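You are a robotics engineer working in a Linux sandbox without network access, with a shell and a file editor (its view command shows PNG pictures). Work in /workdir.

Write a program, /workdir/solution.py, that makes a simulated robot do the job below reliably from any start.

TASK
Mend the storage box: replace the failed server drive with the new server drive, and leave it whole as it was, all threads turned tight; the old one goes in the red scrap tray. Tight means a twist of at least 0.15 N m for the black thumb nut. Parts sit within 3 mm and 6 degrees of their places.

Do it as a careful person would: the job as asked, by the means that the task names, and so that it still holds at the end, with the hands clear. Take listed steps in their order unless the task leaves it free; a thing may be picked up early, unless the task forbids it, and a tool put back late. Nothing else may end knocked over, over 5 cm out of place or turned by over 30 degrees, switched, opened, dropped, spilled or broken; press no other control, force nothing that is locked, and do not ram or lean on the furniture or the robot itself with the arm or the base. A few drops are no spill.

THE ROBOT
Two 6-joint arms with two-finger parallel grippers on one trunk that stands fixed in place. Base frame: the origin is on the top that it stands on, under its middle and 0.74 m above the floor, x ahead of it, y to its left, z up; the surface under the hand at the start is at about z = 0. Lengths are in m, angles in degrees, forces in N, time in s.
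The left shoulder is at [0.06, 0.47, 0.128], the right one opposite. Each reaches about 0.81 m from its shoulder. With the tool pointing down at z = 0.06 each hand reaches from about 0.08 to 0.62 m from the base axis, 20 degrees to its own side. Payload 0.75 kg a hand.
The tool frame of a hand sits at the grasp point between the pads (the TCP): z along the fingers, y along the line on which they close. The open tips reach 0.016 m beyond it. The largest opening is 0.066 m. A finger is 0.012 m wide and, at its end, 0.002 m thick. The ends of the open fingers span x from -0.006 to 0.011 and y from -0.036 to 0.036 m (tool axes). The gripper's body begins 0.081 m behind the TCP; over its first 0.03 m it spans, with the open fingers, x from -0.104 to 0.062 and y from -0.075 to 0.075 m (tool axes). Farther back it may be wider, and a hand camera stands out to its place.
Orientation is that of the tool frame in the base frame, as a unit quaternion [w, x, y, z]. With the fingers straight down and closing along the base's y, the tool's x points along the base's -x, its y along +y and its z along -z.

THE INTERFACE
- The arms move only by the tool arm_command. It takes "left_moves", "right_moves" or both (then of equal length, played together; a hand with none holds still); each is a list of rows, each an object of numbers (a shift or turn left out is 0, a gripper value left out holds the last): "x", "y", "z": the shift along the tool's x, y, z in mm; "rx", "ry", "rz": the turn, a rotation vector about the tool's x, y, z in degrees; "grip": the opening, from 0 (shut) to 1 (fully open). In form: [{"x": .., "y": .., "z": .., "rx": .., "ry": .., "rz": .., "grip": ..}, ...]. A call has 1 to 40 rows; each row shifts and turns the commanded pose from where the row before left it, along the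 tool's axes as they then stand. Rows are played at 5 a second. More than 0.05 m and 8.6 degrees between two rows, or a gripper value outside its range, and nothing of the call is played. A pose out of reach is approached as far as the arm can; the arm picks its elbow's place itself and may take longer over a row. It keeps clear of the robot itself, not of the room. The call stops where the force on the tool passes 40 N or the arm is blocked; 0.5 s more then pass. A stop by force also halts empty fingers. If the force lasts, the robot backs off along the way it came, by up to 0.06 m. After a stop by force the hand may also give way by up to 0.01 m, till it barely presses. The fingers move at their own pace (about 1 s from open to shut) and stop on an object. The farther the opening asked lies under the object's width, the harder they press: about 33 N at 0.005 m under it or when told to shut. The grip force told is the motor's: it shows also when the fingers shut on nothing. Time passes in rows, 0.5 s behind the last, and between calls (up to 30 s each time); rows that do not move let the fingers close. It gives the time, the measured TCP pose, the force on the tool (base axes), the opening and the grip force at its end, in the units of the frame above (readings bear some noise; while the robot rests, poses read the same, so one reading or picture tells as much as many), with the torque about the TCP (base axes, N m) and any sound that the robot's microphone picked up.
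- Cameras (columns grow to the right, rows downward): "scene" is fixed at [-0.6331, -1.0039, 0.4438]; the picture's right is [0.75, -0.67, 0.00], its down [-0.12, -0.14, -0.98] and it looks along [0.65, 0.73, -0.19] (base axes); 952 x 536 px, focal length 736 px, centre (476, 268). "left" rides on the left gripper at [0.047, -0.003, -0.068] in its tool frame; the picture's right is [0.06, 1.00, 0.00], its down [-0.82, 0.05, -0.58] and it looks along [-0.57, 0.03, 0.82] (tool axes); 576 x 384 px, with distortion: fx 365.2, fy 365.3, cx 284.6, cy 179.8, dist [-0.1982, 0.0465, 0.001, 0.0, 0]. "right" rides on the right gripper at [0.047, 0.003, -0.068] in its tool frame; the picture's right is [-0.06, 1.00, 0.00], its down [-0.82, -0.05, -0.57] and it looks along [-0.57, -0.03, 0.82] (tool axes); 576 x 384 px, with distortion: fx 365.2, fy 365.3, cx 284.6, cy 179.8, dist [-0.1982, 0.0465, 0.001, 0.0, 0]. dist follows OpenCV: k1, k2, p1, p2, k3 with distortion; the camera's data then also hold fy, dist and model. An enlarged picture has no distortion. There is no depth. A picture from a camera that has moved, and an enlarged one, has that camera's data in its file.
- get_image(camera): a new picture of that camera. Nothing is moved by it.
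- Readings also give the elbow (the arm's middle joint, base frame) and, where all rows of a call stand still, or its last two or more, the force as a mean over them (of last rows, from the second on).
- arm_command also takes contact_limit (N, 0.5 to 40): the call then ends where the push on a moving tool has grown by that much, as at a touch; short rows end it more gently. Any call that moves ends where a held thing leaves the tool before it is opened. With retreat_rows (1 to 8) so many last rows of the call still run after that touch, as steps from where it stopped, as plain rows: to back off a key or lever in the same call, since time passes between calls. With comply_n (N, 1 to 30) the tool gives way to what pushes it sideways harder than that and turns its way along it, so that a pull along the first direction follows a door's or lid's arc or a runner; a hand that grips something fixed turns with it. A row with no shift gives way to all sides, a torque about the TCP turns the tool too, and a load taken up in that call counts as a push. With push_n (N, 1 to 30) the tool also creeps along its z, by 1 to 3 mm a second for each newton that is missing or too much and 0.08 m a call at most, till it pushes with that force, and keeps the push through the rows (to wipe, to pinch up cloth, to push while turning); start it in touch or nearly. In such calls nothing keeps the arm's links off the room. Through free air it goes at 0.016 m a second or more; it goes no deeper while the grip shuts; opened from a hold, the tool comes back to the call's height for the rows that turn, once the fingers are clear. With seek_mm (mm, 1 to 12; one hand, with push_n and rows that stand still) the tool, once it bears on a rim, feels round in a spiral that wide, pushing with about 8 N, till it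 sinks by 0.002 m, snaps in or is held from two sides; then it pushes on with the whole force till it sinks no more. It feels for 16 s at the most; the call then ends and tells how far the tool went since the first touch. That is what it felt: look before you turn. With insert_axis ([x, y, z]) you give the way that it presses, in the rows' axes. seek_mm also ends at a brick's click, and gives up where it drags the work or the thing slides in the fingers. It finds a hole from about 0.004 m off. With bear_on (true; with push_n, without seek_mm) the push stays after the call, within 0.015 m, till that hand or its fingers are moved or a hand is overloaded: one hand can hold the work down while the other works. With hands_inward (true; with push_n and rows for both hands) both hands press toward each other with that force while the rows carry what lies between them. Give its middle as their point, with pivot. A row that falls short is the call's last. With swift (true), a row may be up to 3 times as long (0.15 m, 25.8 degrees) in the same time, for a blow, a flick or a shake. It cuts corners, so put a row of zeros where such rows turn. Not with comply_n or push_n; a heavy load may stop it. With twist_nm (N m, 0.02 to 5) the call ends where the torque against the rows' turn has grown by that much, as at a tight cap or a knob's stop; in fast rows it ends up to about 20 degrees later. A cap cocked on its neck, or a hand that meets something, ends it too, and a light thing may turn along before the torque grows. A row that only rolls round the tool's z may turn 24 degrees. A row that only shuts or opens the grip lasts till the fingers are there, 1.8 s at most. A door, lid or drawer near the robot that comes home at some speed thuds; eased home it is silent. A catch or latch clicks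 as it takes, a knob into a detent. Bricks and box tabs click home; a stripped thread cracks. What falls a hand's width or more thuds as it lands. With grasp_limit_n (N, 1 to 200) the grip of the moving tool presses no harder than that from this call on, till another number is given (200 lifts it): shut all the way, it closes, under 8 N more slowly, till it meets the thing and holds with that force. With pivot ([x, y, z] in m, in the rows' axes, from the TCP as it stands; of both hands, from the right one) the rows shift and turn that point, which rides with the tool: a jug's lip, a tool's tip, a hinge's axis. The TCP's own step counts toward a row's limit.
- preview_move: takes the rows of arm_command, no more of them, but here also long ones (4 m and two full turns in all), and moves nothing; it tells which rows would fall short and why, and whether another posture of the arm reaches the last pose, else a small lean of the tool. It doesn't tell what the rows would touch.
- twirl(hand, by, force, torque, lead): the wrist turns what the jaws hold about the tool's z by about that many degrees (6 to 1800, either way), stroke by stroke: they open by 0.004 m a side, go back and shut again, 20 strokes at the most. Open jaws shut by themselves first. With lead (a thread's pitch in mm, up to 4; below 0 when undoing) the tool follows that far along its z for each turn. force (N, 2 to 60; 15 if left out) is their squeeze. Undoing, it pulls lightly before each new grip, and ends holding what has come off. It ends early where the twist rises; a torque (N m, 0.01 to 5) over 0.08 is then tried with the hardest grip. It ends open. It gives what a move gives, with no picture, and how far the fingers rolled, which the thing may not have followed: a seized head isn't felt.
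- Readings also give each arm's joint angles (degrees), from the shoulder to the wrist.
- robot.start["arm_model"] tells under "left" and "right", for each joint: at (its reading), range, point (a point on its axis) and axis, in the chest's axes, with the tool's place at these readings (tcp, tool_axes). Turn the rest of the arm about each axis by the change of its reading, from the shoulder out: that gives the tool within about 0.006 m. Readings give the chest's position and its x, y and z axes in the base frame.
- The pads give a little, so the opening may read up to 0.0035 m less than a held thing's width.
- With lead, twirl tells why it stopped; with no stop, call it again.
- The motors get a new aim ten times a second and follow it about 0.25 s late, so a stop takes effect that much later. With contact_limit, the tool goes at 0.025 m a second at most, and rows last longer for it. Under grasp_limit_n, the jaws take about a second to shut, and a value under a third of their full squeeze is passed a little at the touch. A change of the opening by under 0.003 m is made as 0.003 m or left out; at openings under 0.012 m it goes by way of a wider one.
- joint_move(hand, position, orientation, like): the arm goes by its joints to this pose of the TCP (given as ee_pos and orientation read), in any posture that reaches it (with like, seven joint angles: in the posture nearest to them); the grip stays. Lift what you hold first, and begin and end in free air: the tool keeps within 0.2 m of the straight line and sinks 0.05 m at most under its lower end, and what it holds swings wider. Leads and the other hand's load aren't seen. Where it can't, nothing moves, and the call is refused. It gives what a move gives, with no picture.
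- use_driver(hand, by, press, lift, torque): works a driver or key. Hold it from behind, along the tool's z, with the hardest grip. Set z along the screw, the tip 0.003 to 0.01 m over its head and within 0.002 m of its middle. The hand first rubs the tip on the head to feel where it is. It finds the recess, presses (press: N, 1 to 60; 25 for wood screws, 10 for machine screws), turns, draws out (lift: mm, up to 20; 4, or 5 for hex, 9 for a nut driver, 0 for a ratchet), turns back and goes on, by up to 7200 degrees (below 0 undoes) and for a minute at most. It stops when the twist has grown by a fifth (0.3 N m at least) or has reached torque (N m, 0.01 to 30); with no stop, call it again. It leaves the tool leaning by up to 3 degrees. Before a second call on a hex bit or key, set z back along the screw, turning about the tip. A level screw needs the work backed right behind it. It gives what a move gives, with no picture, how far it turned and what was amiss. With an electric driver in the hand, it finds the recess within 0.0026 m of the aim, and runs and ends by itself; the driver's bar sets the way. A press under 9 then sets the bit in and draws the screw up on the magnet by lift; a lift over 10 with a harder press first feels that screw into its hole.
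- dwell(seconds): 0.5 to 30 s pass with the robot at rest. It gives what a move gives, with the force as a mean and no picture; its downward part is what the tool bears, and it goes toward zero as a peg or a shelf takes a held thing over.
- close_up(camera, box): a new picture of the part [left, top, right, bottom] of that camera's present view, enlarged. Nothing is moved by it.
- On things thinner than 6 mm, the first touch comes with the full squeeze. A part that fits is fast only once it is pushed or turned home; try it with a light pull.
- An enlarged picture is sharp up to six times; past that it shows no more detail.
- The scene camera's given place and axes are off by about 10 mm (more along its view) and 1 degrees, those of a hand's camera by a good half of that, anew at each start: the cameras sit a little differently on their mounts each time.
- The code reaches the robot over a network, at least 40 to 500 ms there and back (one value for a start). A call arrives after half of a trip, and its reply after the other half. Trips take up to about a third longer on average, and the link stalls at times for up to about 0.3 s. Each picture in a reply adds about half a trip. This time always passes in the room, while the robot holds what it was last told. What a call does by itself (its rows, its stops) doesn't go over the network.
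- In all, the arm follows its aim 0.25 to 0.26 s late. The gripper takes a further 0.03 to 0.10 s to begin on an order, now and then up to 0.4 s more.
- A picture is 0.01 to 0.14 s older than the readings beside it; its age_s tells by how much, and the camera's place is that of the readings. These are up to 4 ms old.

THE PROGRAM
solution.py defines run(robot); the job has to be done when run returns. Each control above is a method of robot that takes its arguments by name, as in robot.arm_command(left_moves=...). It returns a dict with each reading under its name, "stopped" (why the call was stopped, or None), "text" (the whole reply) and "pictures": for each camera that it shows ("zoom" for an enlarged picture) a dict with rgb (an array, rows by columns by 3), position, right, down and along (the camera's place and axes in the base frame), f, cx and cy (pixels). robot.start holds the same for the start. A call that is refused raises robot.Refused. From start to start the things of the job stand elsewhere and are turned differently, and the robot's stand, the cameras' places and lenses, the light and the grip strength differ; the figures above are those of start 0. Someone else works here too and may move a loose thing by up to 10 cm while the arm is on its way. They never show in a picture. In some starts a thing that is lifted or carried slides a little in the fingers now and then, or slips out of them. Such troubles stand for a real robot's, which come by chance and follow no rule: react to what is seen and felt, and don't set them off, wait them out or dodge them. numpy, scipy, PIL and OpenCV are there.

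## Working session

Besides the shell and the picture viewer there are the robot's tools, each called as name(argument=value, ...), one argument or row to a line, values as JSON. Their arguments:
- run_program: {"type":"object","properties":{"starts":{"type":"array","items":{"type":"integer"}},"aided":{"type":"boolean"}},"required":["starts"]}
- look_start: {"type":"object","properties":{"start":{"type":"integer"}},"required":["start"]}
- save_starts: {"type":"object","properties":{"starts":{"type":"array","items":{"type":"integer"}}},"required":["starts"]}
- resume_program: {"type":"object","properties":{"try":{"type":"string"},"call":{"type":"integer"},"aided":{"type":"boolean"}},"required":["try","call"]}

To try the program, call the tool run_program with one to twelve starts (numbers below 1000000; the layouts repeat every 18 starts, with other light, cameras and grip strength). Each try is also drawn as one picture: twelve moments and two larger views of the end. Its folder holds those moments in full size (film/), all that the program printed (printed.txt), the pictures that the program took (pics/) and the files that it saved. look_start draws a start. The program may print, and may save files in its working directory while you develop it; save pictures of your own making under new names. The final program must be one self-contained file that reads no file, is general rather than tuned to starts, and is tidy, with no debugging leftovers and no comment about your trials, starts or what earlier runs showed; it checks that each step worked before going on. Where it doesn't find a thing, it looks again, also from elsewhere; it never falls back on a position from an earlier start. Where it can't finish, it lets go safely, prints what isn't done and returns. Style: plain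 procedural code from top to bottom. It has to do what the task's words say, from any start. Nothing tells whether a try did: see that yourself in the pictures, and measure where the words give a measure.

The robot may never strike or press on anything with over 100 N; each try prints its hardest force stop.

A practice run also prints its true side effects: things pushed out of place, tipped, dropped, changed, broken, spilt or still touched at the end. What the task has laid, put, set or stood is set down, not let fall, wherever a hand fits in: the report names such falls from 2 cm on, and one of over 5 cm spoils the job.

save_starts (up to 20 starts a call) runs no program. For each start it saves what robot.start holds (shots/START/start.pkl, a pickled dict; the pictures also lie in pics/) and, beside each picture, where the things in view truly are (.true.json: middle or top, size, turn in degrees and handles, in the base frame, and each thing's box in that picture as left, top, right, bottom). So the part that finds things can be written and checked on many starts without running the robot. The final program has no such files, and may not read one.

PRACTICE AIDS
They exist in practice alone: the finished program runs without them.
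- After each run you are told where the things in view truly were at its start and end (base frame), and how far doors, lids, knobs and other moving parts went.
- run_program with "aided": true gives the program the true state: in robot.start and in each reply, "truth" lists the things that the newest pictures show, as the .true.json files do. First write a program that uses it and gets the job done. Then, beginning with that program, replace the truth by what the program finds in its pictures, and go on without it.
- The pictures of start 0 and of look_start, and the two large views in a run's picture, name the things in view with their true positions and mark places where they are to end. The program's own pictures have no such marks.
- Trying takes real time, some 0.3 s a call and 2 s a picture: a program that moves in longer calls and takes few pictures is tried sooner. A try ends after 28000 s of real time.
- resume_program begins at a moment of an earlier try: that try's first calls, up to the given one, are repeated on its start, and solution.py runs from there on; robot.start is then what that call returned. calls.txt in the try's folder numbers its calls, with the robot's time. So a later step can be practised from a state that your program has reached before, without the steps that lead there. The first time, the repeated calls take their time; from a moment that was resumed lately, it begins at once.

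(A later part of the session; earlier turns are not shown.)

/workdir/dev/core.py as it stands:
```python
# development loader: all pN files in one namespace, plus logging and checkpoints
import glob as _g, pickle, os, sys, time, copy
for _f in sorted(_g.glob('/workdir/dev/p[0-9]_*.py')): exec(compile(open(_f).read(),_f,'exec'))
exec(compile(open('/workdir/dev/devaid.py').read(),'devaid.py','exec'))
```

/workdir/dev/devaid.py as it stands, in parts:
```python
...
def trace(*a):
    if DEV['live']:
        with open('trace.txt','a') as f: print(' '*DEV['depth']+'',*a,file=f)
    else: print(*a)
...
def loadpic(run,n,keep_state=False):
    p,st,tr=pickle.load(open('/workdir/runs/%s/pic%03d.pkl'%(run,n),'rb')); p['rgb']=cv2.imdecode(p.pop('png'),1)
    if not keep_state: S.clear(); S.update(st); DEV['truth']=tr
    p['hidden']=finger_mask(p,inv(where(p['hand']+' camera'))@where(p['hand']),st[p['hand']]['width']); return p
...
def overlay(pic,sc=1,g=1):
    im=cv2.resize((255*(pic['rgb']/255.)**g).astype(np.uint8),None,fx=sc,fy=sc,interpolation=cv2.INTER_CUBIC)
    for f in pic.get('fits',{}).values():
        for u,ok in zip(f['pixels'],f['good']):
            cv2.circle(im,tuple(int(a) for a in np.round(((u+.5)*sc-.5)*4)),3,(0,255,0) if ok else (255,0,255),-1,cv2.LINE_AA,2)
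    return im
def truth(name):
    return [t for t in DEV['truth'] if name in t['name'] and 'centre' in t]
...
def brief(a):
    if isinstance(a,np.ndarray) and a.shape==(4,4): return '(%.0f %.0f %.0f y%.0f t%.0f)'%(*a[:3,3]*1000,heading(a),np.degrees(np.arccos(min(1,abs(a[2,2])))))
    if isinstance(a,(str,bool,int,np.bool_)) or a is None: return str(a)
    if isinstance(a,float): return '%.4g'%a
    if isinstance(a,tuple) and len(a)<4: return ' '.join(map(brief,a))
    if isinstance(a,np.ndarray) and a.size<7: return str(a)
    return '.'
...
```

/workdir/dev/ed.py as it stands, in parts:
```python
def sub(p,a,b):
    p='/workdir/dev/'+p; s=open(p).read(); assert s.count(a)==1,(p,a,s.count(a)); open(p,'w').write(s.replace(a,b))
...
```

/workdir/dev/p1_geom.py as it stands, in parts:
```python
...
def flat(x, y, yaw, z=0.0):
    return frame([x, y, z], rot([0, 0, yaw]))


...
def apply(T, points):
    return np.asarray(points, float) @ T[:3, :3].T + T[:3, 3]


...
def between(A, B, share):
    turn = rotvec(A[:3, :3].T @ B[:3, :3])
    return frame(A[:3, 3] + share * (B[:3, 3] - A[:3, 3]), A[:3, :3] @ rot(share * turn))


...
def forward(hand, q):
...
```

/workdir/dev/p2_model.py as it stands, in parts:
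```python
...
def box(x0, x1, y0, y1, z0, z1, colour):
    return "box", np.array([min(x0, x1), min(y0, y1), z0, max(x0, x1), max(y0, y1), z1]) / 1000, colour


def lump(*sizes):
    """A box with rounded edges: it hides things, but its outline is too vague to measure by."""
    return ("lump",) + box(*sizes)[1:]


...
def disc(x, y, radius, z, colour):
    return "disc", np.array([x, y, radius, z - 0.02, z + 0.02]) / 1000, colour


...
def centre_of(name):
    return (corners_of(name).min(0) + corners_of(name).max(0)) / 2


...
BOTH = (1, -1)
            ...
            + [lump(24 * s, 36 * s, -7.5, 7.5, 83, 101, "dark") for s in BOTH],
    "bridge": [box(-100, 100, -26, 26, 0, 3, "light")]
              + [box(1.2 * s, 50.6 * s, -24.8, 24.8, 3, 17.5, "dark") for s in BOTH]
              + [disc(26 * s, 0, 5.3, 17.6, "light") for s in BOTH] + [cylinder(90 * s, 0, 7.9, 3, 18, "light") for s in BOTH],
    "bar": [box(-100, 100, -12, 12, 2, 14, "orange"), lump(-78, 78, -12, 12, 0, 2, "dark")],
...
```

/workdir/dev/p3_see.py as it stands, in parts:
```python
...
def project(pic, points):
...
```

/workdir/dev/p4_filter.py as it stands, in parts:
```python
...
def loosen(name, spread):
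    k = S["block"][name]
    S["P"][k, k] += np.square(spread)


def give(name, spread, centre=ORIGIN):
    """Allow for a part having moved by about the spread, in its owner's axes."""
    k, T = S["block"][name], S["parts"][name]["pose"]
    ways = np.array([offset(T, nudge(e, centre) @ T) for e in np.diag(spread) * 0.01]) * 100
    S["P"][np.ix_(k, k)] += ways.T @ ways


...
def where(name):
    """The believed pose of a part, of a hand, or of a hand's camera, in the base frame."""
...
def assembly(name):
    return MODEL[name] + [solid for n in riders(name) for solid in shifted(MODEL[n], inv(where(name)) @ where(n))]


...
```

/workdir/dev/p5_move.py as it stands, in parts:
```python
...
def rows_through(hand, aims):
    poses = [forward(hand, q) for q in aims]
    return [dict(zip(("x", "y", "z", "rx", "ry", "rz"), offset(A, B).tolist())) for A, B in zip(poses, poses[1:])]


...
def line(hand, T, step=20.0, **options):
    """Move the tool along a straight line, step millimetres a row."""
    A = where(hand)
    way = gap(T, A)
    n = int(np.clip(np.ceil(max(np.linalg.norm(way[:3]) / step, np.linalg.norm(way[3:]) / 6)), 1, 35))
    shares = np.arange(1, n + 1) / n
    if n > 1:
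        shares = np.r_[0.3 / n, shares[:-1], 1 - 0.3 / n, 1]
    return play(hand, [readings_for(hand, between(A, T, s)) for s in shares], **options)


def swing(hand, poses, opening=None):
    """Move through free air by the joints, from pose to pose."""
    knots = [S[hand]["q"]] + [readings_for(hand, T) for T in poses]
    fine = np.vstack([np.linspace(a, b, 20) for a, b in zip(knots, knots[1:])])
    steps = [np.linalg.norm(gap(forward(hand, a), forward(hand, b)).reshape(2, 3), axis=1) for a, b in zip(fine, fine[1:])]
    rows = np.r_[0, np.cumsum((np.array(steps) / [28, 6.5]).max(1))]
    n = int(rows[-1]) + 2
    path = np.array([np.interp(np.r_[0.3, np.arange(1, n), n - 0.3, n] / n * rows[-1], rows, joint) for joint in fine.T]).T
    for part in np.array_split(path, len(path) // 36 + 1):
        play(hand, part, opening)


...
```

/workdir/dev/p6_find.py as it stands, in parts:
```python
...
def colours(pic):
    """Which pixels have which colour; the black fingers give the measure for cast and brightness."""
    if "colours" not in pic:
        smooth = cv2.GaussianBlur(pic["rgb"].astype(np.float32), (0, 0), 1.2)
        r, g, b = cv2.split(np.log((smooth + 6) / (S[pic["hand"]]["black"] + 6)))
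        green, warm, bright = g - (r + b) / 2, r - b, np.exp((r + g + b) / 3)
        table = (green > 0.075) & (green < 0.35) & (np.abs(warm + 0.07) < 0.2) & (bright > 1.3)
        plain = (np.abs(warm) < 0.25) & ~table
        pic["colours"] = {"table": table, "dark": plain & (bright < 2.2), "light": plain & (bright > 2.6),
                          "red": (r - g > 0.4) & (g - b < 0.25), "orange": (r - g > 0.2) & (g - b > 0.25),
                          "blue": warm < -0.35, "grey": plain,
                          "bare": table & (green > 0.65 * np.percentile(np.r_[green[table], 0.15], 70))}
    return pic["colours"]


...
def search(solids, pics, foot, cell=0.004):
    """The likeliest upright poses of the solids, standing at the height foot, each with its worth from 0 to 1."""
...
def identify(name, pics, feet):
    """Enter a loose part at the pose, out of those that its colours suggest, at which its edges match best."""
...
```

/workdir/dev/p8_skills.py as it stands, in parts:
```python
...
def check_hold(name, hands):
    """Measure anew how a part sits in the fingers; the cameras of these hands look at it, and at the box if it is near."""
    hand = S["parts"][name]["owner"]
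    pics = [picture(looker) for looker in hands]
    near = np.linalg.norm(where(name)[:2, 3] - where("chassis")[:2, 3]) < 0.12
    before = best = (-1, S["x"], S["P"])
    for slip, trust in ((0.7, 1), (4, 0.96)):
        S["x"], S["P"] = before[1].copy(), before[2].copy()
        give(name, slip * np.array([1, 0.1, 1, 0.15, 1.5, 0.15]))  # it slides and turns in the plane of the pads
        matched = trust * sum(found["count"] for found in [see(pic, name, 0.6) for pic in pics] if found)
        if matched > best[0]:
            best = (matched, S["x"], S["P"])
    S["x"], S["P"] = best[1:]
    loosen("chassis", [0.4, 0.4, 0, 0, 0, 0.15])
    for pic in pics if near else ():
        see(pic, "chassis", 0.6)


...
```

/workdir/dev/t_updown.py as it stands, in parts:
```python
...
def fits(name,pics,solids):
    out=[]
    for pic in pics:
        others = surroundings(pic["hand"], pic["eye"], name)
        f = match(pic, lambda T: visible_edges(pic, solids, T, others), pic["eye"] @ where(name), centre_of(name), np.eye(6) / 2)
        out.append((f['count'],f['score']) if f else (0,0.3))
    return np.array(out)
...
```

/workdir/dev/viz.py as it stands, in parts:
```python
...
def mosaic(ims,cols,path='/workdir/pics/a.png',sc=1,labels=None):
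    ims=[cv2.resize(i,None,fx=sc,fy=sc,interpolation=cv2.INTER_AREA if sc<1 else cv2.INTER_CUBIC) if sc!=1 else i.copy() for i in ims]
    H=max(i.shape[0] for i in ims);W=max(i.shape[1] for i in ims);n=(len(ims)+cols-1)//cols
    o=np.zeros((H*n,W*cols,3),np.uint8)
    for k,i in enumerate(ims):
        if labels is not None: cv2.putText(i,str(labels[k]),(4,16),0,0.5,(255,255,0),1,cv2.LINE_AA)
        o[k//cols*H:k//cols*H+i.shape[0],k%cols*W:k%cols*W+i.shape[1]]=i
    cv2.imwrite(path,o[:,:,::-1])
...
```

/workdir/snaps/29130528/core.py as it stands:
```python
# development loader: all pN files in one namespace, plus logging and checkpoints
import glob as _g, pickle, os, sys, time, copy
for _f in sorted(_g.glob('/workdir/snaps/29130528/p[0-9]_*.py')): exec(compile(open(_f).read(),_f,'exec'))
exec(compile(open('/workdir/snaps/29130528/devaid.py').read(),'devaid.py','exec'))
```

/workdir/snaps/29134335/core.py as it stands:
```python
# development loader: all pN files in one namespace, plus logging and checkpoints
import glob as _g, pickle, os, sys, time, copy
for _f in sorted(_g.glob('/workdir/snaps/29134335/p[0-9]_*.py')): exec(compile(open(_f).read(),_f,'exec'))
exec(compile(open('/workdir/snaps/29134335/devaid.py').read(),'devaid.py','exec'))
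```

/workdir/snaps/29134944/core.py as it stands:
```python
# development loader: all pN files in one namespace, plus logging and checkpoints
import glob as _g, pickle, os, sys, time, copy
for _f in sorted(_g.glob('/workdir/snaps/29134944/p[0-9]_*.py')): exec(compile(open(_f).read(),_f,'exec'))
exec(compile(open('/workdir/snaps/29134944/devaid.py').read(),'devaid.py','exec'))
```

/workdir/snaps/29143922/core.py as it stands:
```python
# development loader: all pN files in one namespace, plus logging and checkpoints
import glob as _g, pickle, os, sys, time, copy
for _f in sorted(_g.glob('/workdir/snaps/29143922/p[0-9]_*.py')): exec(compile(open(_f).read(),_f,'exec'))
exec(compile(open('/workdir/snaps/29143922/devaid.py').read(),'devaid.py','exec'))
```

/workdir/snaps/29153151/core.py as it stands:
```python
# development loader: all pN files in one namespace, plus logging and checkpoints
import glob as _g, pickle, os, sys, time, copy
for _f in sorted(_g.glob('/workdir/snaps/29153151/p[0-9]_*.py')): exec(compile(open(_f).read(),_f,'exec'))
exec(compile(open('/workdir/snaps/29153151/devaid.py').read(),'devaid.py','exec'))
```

View /workdir/pics/a.png

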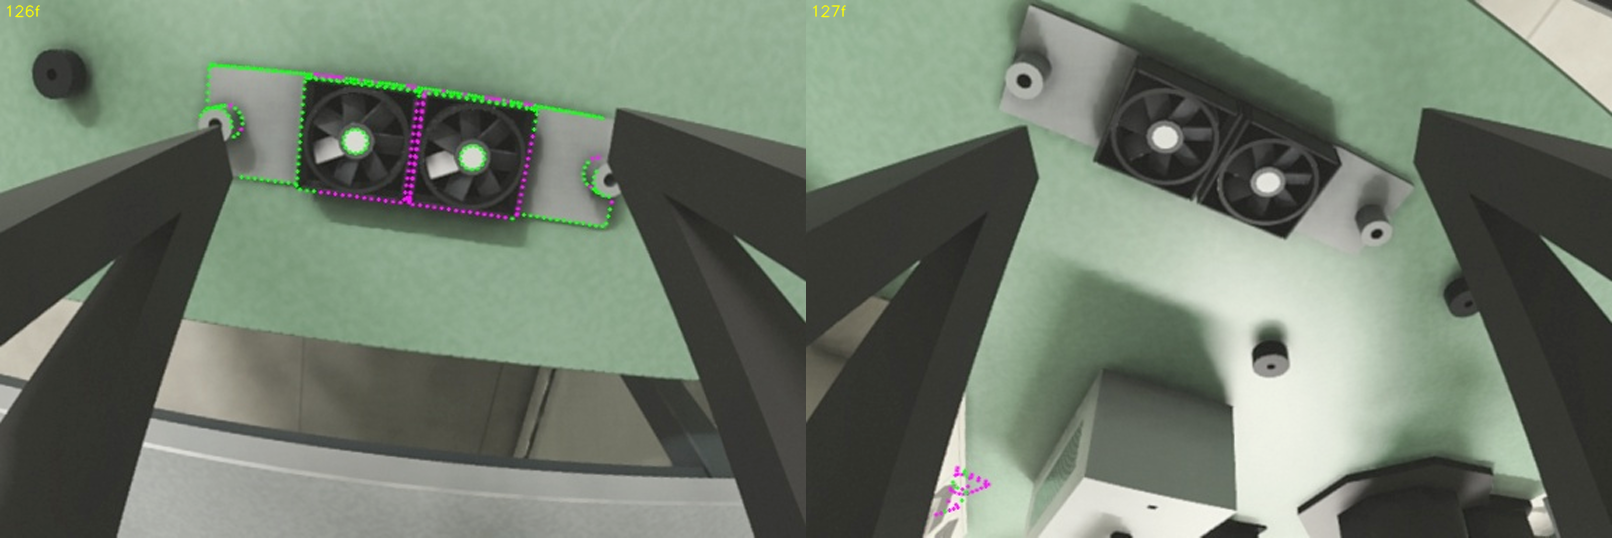

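```bash
cd /workdir/dev; export OMP_NUM_THREADS=1 OPENBLAS_NUM_THREADS=1; cat > /tmp/v.py <<'E'
import sys; sys.path.insert(0,'/workdir/dev')
from core import *
import core
from viz import mosaic
core.trace=lambda *a:0
ims=[]
for run,n in (('059_start106',126),('059_start106',127)):
    p=loadpic(run,n); see(p,'bridge',0); f=p['fits']['bridge']; c=f['pixels'].mean(0).astype(int)
    im=overlay(p,4,0.6); x0,y0=max(0,4*c[0]-420),max(0,4*c[1]-260); ims.append(im[y0:y0+500,x0:x0+780].copy())
for run,n in (('054_start96',202),('059_start109',68)):
    for slip in (0.7,4):
        p=loadpic(run,n); give('hood', slip * np.array([1, 0.1, 1, 0.15, 1.5, 0.15])); see(p,'hood',0); ims.append(overlay(p,1.3,0.8))
mosaic(ims,2)
E
python3 /tmp/v.py
```

```text
(no output)
```

View /workdir/pics/a.png

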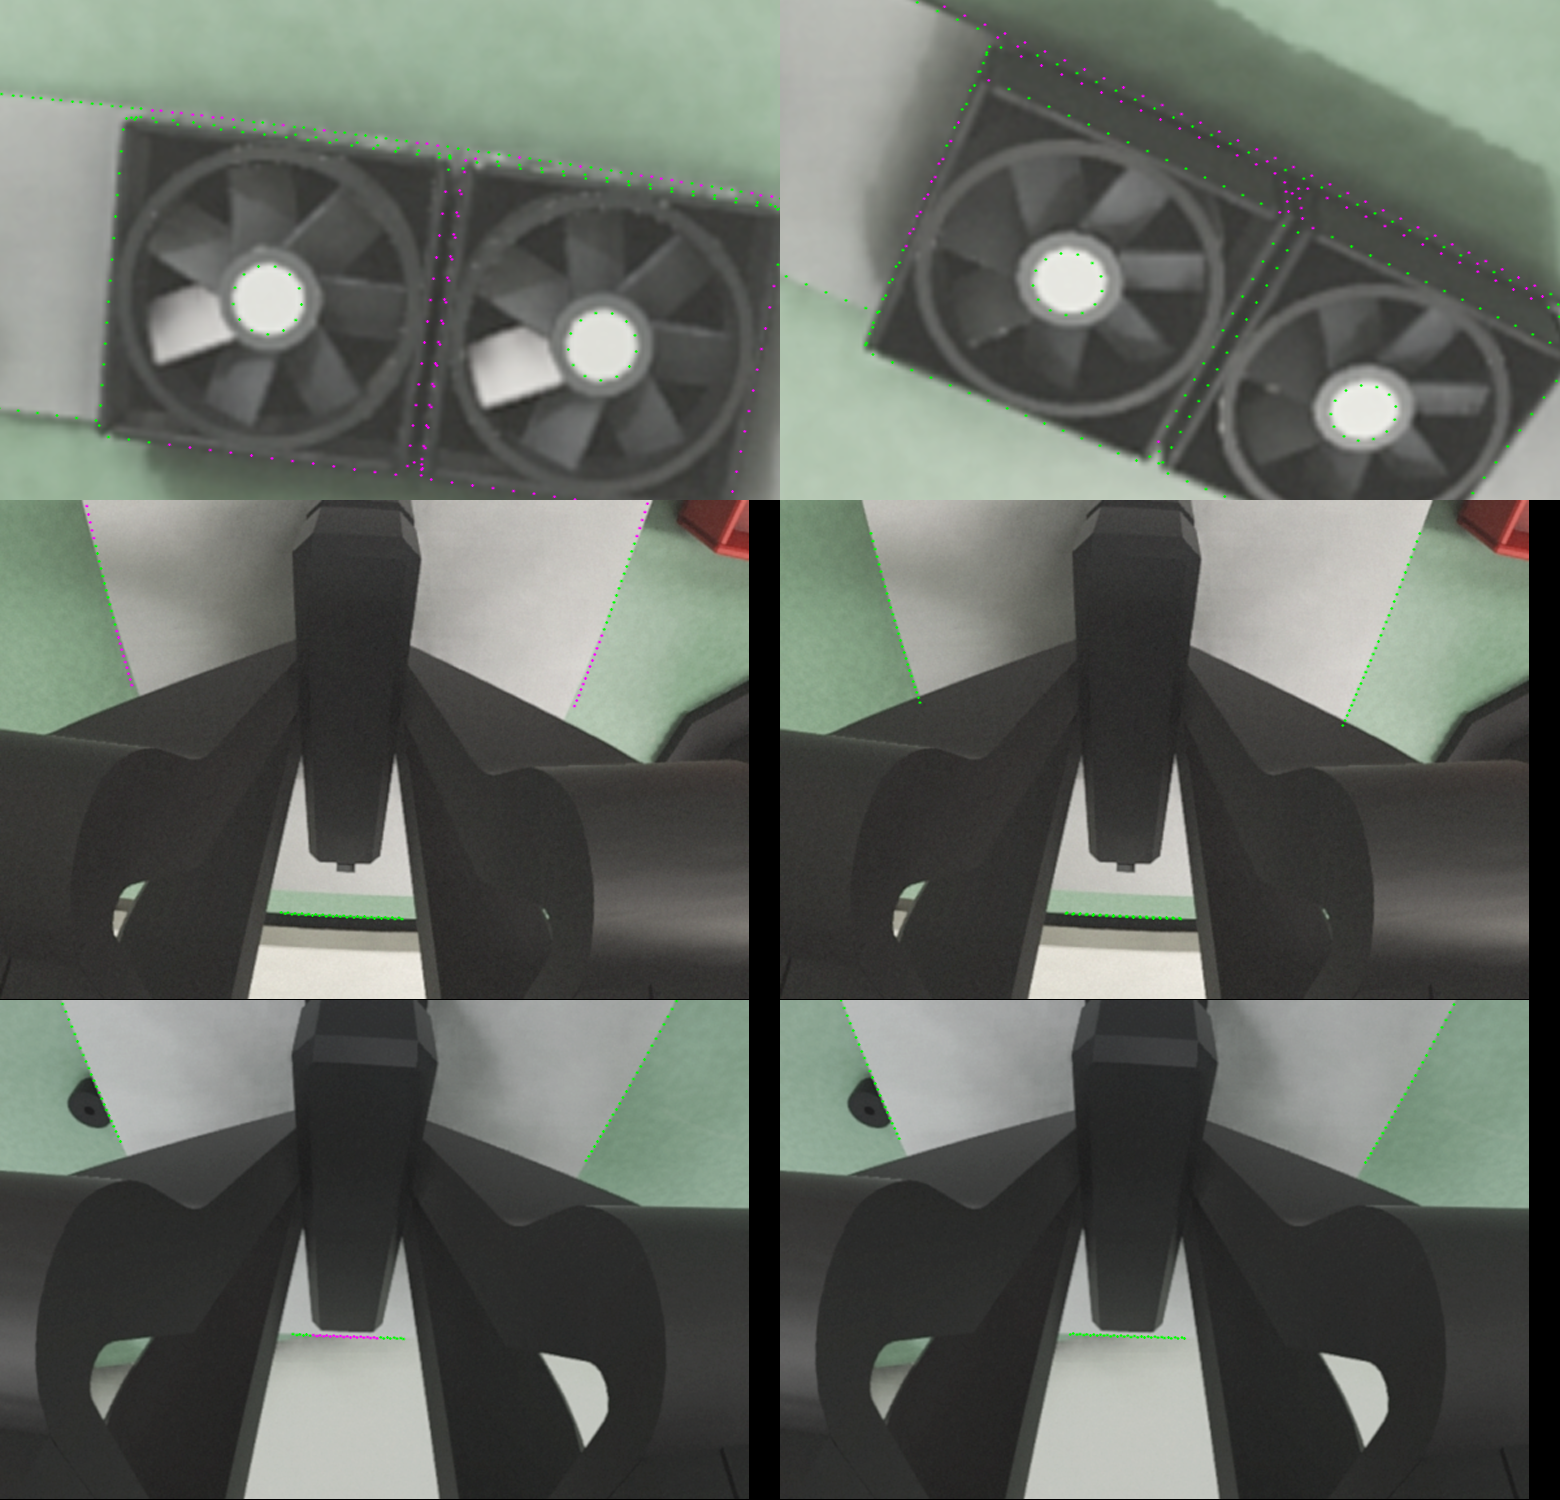

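```bash
cd /workdir/dev; export OMP_NUM_THREADS=1 OPENBLAS_NUM_THREADS=1; cat > /tmp/v.py <<'E'
import sys; sys.path.insert(0,'/workdir/dev')
from core import *
import core
from viz import mosaic
core.trace=lambda *a:0
ims=[]
for run,n,name in (('045_start67',68,'hood'),('053_start64',68,'hood'),('053_start67',68,'hood'),('054_start92',68,'hood'),('054_start91',160,'left nut'),('059_start109',171,'left nut')):
    p=loadpic(run,n); print(run,[(t['centre'],t['tilt']) for t in truth('hood' if name=='hood' else 'thumb')],brief(where(name)))
    for slip in (0.7,4):
        p=loadpic(run,n); give(name, slip * np.array([1, 0.1, 1, 0.15, 1.5, 0.15])); see(p,name,0); im=overlay(p,1,0.7) if name=='hood' else overlay(p,3,0.6)[300:684,576:1152].copy(); ims.append(im); print('   ',brief(where(name)),apply(where(name),centre_of(name))*1000)
mosaic(ims,4,sc=0.7)
E
python3 /tmp/v.py; grep -A14 "pic 68 " ../runs/054_start92/trace.txt | cut -c1-160 | head -20
```

```text
045_start67 [([0.339, -0.349, 0.097], 13)] (327 -355 39 y-180 t1)
    (330 -355 40 y180 t2) [ 328.4632 -356.6863   96.0747]
    (358 -349 44 y179 t12) [ 347.2261 -352.6097   98.7974]
053_start64 [([0.368, 0.351, 0.091], 10)] (366 354 34 y-0 t2)
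    (365 354 34 y-0 t2) [366.6313 355.1994  89.7278]
    (369 350 32 y0 t9) [361.1406 353.0805  87.8046]
053_start67 [([0.335, -0.353, 0.093], 10)] (326 -358 36 y-180 t1)
    (322 -358 36 y-180 t3) [ 324.7725 -358.7873   91.7482]
    (342 -353 38 y179 t9) [ 333.895  -355.8393   93.1685]
054_start92 [([0.47, 0.218, 0.096], 22)] (470 238 39 y-91 t0)
    (470 239 39 y-91 t0) [469.6347 238.25    94.711 ]
    (471 215 39 y-91 t21) [470.8909 234.9257  91.2001]
054_start91 [([0.183, 0.034, 0.181], 1), ([0.308, -0.663, 0.008], 0)] (183 44 173 y76 t0)
    (183 44 173 y76 t0) [183.004   43.9204 180.8348]
    (181 36 175 y76 t10) [181.0292  34.5487 182.4061]
059_start109 [([0.186, 0.044, 0.194], 1), ([0.308, -0.663, 0.008], 0)] (185 45 186 y76 t1)
    (185 45 186 y76 t1) [184.4558  45.2435 193.795 ]
    (185 46 190 y76 t17) [183.9926  43.396  197.2061]
   pic 68 l hood 0.30 n18 e0.29 [-0.2 -0.1  0.2 -0.   0.5  0.1] REJECTED
   pic 68 l hood 0.82 n75 e0.49 [ -7.5   0.9  -8.7   0.8 -21.4  -0.1] 
  = check_hold hood . -> None off seat [-135.6  392.6  -29.2   -5.4  -20.7  -32.9] #288
  = line left (469 230 112 y90 t10) -> None [ 2.7 -0.2  2.4] F[ 4.  -0.9 -1.8] w14.1 #289
  = settle left . -> 0.3804 [ 0.9 -0.9  0.6 -0.1  0.1 -0.1] #291
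  = line left (469 230 103 y90 t10) -> None [ 0.7 -0.3  2.4] F[ 1.5 -0.5 -2.3] w14.1 #292
  > let_go left hood #292
   pic 69 l hood 0.85 n99 e0.72 [ 0.1 -3.5  5.8 -0.2 -1.3 -0.9] 
   unhook [-0.4 -2.7  4.3 -0.2 -1.3 -0.9]
   = line left (471 229 150 y90 t11) -> None [-1.9  0.6  4.3] F[ 0.5 -0.1 -0.7] w45.1 #296
  pic 70 l hood 0.48 n59 e0.13 [-3.6  3.3  0.6  0.1  0.2  0.6] REJECTED
  > locate hood left #297
   = travel left (291 231 248 y180 t25) -> None [-1.8 -0.   2.5] F[ 1.2 -1.8  1. ] w66.0 #298
   pic 71 l hood 0.84 n210 e0.85 [11.8  1.9 -0.1  0.2 -0.1  0.5] 
 TRUTH step chassis[3 4 0] hood[-1  6  0] tray[ 2  3 -1] new drive[4 2 0]
 CHECKPOINT call 300
```

View /workdir/pics/a.png

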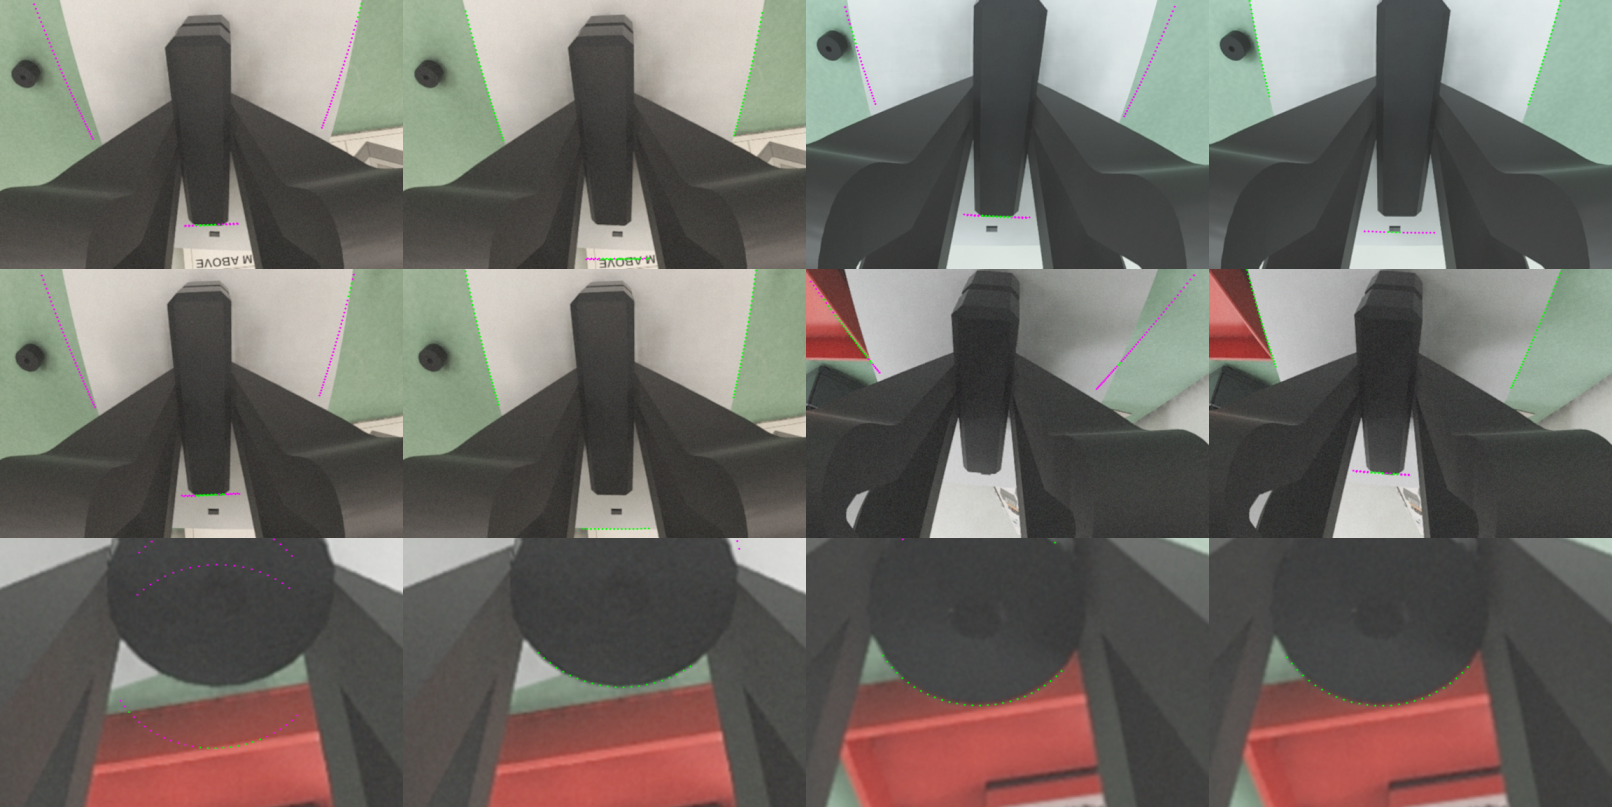

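```bash
cd /workdir/dev; export OMP_NUM_THREADS=1 OPENBLAS_NUM_THREADS=1; cat > t_bridge.py <<'E'
import sys,glob,re
from core import *
import core
core.trace=lambda *a:0
old=list(MODEL['bridge']); rest=old[3:]
variants={'old':old,'one':[old[0],box(-50.6,50.6,-24.8,24.8,3,17.5,'dark')]+rest,
 'wide':[old[0],box(-50.6,50.6,-25.2,25.2,3,17.8,'dark')]+[disc(26*s,0,5.3,17.9,'light') for s in BOTH]+rest[2:],
 'ends':[box(50.6*s,100*s,-26,26,0,3,'light') for s in BOTH]+[lump(-50.6,50.6,-26,26,0,3,'dark'),box(-50.6,50.6,-24.8,24.8,3,17.5,'dark')]+rest}
res={k:[] for k in variants}; tags=[]
for f in sorted(glob.glob('/workdir/runs/05[49]_*/trace.txt')):
    run=f.split('/')[-2]; seen=set()
    for m in re.finditer(r'pic (\d+) \w bridge ([\d.]+) n(\d+)',open(f).read()):
        n=int(m.group(1))
        if n in seen or float(m.group(2))<0.6: continue
        seen.add(n); p=loadpic(run,n)
        if 'bridge' not in S['parts'] or S['parts']['bridge']['owner']: continue
        tags.append((run,n))
        for k,v in variants.items():
            p=loadpic(run,n); MODEL['bridge']=v; loosen('bridge',[2,2,.2,.1,.1,1]); see(p,'bridge',0); fit=p['fits']['bridge']; res[k].append([fit['score'],fit['each way'],*where('bridge')[:3,3]*1000])
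ok=np.array(res['old'])[:,0]>0.55
for k,r in res.items():
    r=np.array(r)[ok]; print(k,len(r),np.percentile(r[:,0],[0,5,25,50,75]).round(2).tolist(),np.percentile(r[:,1],[0,5,50]).round(2).tolist(),np.abs(r[:,2:]-np.array(res['old'])[ok,2:]).mean(0).round(2).tolist())
E
python3 t_bridge.py; cat > /tmp/v.py <<'E'
import sys; sys.path.insert(0,'/workdir/dev')
from core import *
import core
core.trace=lambda *a:0
for run,n in (('059_start106',126),('059_start106',127)):
    p=loadpic(run,n); smooth=cv2.GaussianBlur(p['rgb'].astype(np.float32),(0,0),1.2); L=np.log((smooth+6)/(S[p['hand']]['black']+6))
    for P in ([.07,.015,.003],[-.07,.015,.003],[.07,-.015,.003],[-.07,-.015,.003],[.03,.022,.017],[0.07,.05,0]):
        u=project(p,apply(p['eye']@where('bridge'),P)).astype(int); r,g,b=L[u[1],u[0]]; print(P,'green %.2f warm %.2f bright %.2f'%(g-(r+b)/2,r-b,np.exp((r+g+b)/3)))
E
python3 /tmp/v.py
```

```text
old 82 [0.62, 0.7, 0.82, 0.88, 0.92] [0.46, 0.57, 0.81] [0.0, 0.0, 0.0]
one 82 [0.68, 0.77, 0.86, 0.9, 0.93] [0.57, 0.7, 0.85] [0.05, 0.01, 0.0]
wide 82 [0.68, 0.74, 0.85, 0.9, 0.93] [0.57, 0.7, 0.86] [0.22, 0.16, 0.24]
ends 82 [0.78, 0.83, 0.9, 0.91, 0.94] [0.71, 0.79, 0.87] [0.05, 0.05, 0.01]
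[0.07, 0.015, 0.003] green -0.00 warm -0.06 bright 2.34
[-0.07, 0.015, 0.003] green -0.01 warm -0.07 bright 2.44
[0.07, -0.015, 0.003] green -0.00 warm -0.05 bright 2.30
[-0.07, -0.015, 0.003] green 0.00 warm -0.06 bright 1.99
[0.03, 0.022, 0.017] green -0.01 warm -0.05 bright 0.69
[0.07, 0.05, 0] green 0.15 warm -0.09 bright 2.43
[0.07, 0.015, 0.003] green -0.01 warm -0.05 bright 2.48
[-0.07, 0.015, 0.003] green -0.02 warm -0.05 bright 2.72
[0.07, -0.015, 0.003] green -0.01 warm -0.05 bright 2.54
[-0.07, -0.015, 0.003] green -0.01 warm -0.05 bright 2.31
[0.03, 0.022, 0.017] green -0.01 warm -0.04 bright 0.53
[0.07, 0.05, 0] green 0.13 warm -0.08 bright 2.58
```

```bash
cd /workdir/dev; export OMP_NUM_THREADS=1 OPENBLAS_NUM_THREADS=1; cat > /tmp/e.py <<'E'
from ed import *
sub('p2_model.py','''    "bridge": [box(-100, 100, -26, 26, 0, 3, "light")]
              + [box(1.2 * s, 50.6 * s, -24.8, 24.8, 3, 17.5, "dark") for s in BOTH]
''','''    "bridge": [box(50.6 * s, 100 * s, -26, 26, 0, 3, "light") for s in BOTH] + [box(-50.6, 50.6, -24.8, 24.8, 3, 17.5, "dark")]
              + [lump(-50.6, 50.6, -26, 26, 0, 0.5, "light"), lump(-50.6, 50.6, -26, 26, 0.5, 3, "dark")]
''')
sub('p8_skills.py','''    before = best = (-1, S["x"], S["P"])
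    for slip, trust in ((0.7, 1), (4, 0.96)):
        S["x"], S["P"] = before[1].copy(), before[2].copy()
        give(name, slip * np.array([1, 0.1, 1, 0.15, 1.5, 0.15]))  # it slides and turns in the plane of the pads
        matched = trust * sum(found["count"] for found in [see(pic, name, 0.6) for pic in pics] if found)
        if matched > best[0]:
            best = (matched, S["x"], S["P"])
    S["x"], S["P"] = best[1:]
''','''    start, fits = (S["x"], S["P"]), []
    for slip in (0.7, 4):
        S["x"], S["P"] = start[0].copy(), start[1].copy()
        give(name, slip * np.array([1, 0.1, 1, 0.15, 1.5, 0.15]))  # it slides and turns in the plane of the pads
        matches = [see(pic, name, 0.6) for pic in pics]
        fits.append((sum(np.array([found["count"], found["score"]]) for found in matches if found), S["x"], S["P"]))
    S["x"], S["P"] = fits[int(np.all(0.96 * fits[1][0] > fits[0][0]))][1:]  # a long slide has to fit clearly better
''')
sub('p5_move.py','''    poses = [forward(hand, q) for q in aims]
    return [dict(''','''    """The rows that lead through these joint angles; a step that is too long for one row takes two."""
    poses = [forward(hand, aims[0])]
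    for T in [forward(hand, q) for q in aims[1:]]:
        too_long = (np.linalg.norm(gap(T, poses[-1]).reshape(2, 3), axis=1) > [48, 8.4]).any()
        poses += [between(poses[-1], T, 0.5)] * int(too_long) + [T]
    return [dict(''')
sub('p5_move.py','np.linalg.norm(way[3:]) / 6)), 1, 35))','np.linalg.norm(way[3:]) / 6)), 1, 34))')
sub('p5_move.py','len(path) // 36 + 1','len(path) // 35 + 1')
E
PYTHONPATH=/workdir/dev python3 /tmp/e.py; cat t_find.py | head -30; cat > t_ident.py <<'E'
# identify() on pairs of close looks at parts that lie on the table
import sys,glob,re
from core import *
import core
core.trace=lambda *a:0; core.take_reply=lambda r:0
if len(sys.argv)>2: exec(open('/workdir/dev/p6_find.py').read().replace('bright > 2.6','bright > '+sys.argv[2]),core.__dict__)
name=sys.argv[1]; out=[]
for f in sorted(glob.glob('/workdir/runs/05[349]_*/trace.txt')):
    run=f.split('/')[-2]; m=re.search(r'> locate %s \w+ #\d+\n(?:.*= (?:line|travel).*\n)*\s*pic (\d+) \w %s 0.[6-9]'%(name,name),open(f).read())
    if not m: continue
    p=loadpic(run,int(m.group(1))); S['reply']=None; T=where(name); ok=core.identify(name,[p,p],(0,)); e=np.linalg.norm(gap(where(name),T)[:2])
    out.append('%s:%s'%(run[9:],'ok' if ok and e<10 else 'WRONG' if ok else 'NO'))
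print(name,sys.argv[2:],*out)
E
(python3 t_ident.py bridge; python3 t_ident.py hood) > /tmp/a.txt 2>&1 & (python3 t_ident.py bridge 1.9; python3 t_ident.py hood 1.9) > /tmp/b.txt 2>&1; wait; cat /tmp/a.txt /tmp/b.txt
```

```text
from core import *
from viz import mosaic
np.set_printoptions(precision=1)
import io,contextlib
def load_survey(run):
    pics=[];st={}
    for n in range(1,27):
        p=loadpic(run,n); p['q']=S[p['hand']]['q']; p['eye']=inv(where(p['hand']+' camera')); p['w']=S[p['hand']]['width']; pics.append(p)
        for t in DEV['truth']: st[t['name']]=t
    rep={}
    for h in SIDE:
        p=[p for p in pics if p['hand']==h][0]; S[h]['black']=np.median(p['rgb'][p['hidden']>0],0).astype(np.float32)
        T=forward(h,S[h]['q']); x,y,z,w=Rotation.from_matrix(T[:3,:3]).as_quat()
        rep.update({h+'_ee_pos':T[:3,3],h+'_orientation':[w,x,y,z],h+'_joint angles':np.insert(S[h]['q'],2,0),h+'_gripper_width':0.066})
    S['reply']=rep
    for p in pics:
        if p['n'] in (1,13,14,26):
            note_joints(p['hand'],p['q']); S[p['hand']]['width']=p['w']; see_fingers(p)
    for p in pics: p['hidden']=finger_mask(p,inv(where(p['hand']+' camera'))@where(p['hand']),p['w'])|cv2.erode((p['rgb'].min(2)>248).astype(np.uint8),np.ones((5,5)))
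    review(pics)
    return pics,st
def err(T,t):
    return np.r_[(T[:2,3]-t['centre'][:2])*1000,(heading(T)-t['yaw']+90)%180-90]
if __name__=='__main__':
  maps=[]
  for run in sorted(os.listdir('/workdir/runs')):
    if not run.startswith('027') or (len(sys.argv)>1 and run[-2:] not in sys.argv[1:]): continue
    log=io.StringIO(); t0=time.time()
    with contextlib.redirect_stdout(log):
        pics,st=load_survey(run)
bridge [] 17:ok 54:ok 57:ok 66:ok 67:ok 68:ok 8:ok 82:ok 84:ok 57:ok 64:ok 90:ok 91:ok 92:ok 93:ok 94:ok 95:ok 96:ok 97:ok 105:ok 106:NO 109:ok
hood [] 54:ok 66:ok 67:ok 82:ok 57:ok 91:ok 92:WRONG 93:ok 96:ok 97:ok 105:ok 106:ok
bridge ['1.9'] 17:ok 54:ok 57:ok 66:ok 67:ok 68:ok 8:ok 82:ok 84:ok 57:ok 64:ok 90:ok 91:ok 92:ok 93:ok 94:ok 95:ok 96:ok 97:ok 105:ok 106:ok 109:ok
hood ['1.9'] 54:ok 66:ok 67:ok 82:ok 57:ok 91:ok 92:WRONG 93:ok 96:ok 97:ok 105:ok 106:ok
```

```bash
cd /workdir/dev; export OMP_NUM_THREADS=1 OPENBLAS_NUM_THREADS=1; cat > t_first2.py <<'E'
# first-survey search for the chassis with two thresholds for 'light'
import sys,glob
from core import *
import core
core.trace=lambda *a:0
src=open('/workdir/dev/p6_find.py').read()
runs=sorted(glob.glob('/workdir/runs/05[349]_*')+glob.glob('/workdir/runs/045_*'))[int(sys.argv[1])::2]
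for d in runs:
    run=d.split('/')[-1]; out=[]
    for th in ('2.6','1.9'):
        exec(src.replace('bright > 2.6','bright > '+th),core.__dict__)
        pics=[loadpic(run,n) for n in range(5,29)]; loadpic(run,40); T=where('chassis'); put('chassis',flat(9,9,-90),FIXED)
        for n in list(S['parts']):
            if n not in ('chassis','hood')+NUTS: del S['parts'][n]
        b=core.search(assembly('chassis'),pics,0); out.append(' '.join('%.2f%s'%(w,'*' if np.linalg.norm(gap(P,T)[:2])<25 else '') for w,P in b))
    print(run[4:],' | '.join(out),flush=True)
E
(python3 t_first2.py 0 > /tmp/a.txt 2>&1 & python3 t_first2.py 1 > /tmp/b.txt 2>&1; wait); cat /tmp/a.txt /tmp/b.txt
```

```text
start17 0.41* 0.18 0.12 | 0.41* 0.18 0.12
start59 0.10* 0.10 0.10 | 0.11 0.10* 0.09
start67 0.36* 0.18 0.13 | 0.36* 0.18 0.12
start81 0.36* 0.15 0.12 | 0.37* 0.16 0.12
start83 0.22* 0.13 0.12 | 0.22* 0.13 0.12
start85 0.35* 0.17 0.14 | 0.34* 0.16 0.13
start17 0.41* 0.20 0.11 | 0.41* 0.20 0.12
start57 0.14* 0.11 0.11 | 0.14* 0.11 0.10
start66 0.29* 0.14 0.12 | 0.29* 0.14 0.12
start68 0.24* 0.13 0.10 | 0.24* 0.13 0.10
start82 0.20* 0.12 0.11 | 0.20* 0.12 0.12
start57 0.13* 0.12 0.12 | 0.14* 0.12 0.10
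start90 0.20* 0.17 0.12 | 0.20* 0.17 0.12
start92 0.39* 0.16 0.13 | 0.39* 0.16 0.13
start94 0.25* 0.11 0.10 | 0.26* 0.12 0.10
start96 0.30* 0.11 0.11 | 0.30* 0.11 0.11
start105 0.25* 0.14 0.12 | 0.24* 0.13 0.12
start109 0.31* 0.12 0.11 | 0.31* 0.12 0.12
start57 0.15* 0.12 0.11 | 0.15* 0.12 0.10
start66 0.31* 0.14 0.12 | 0.31* 0.15 0.12
start8 0.33* 0.17 0.15 | 0.33* 0.17 0.15
start82 0.19* 0.13 0.12 | 0.19* 0.13 0.12
start84 0.36* 0.16 0.12 | 0.36* 0.16 0.12
start86 0.25* 0.12 0.12 | 0.25* 0.12 0.12
start54 0.18* 0.13 0.12 | 0.18* 0.13 0.12
start64 0.22* 0.11 0.10 | 0.23* 0.11 0.10
start67 0.37* 0.18 0.13 | 0.36* 0.17 0.13
start8 0.32* 0.18 0.14 | 0.32* 0.18 0.14
start84 0.35* 0.15 0.12 | 0.35* 0.15 0.12
start64 0.23* 0.11 0.10 | 0.23* 0.11 0.10
start91 0.30* 0.12 0.11 | 0.30* 0.12 0.12
start93 0.10* 0.10 0.10 | 0.12* 0.10 0.10
start95 0.20* 0.12 0.12 | 0.21* 0.12 0.12
start97 0.30* 0.11 0.11 | 0.29* 0.11 0.11
start106 0.33* 0.14 0.14 | 0.33* 0.14 0.13
```

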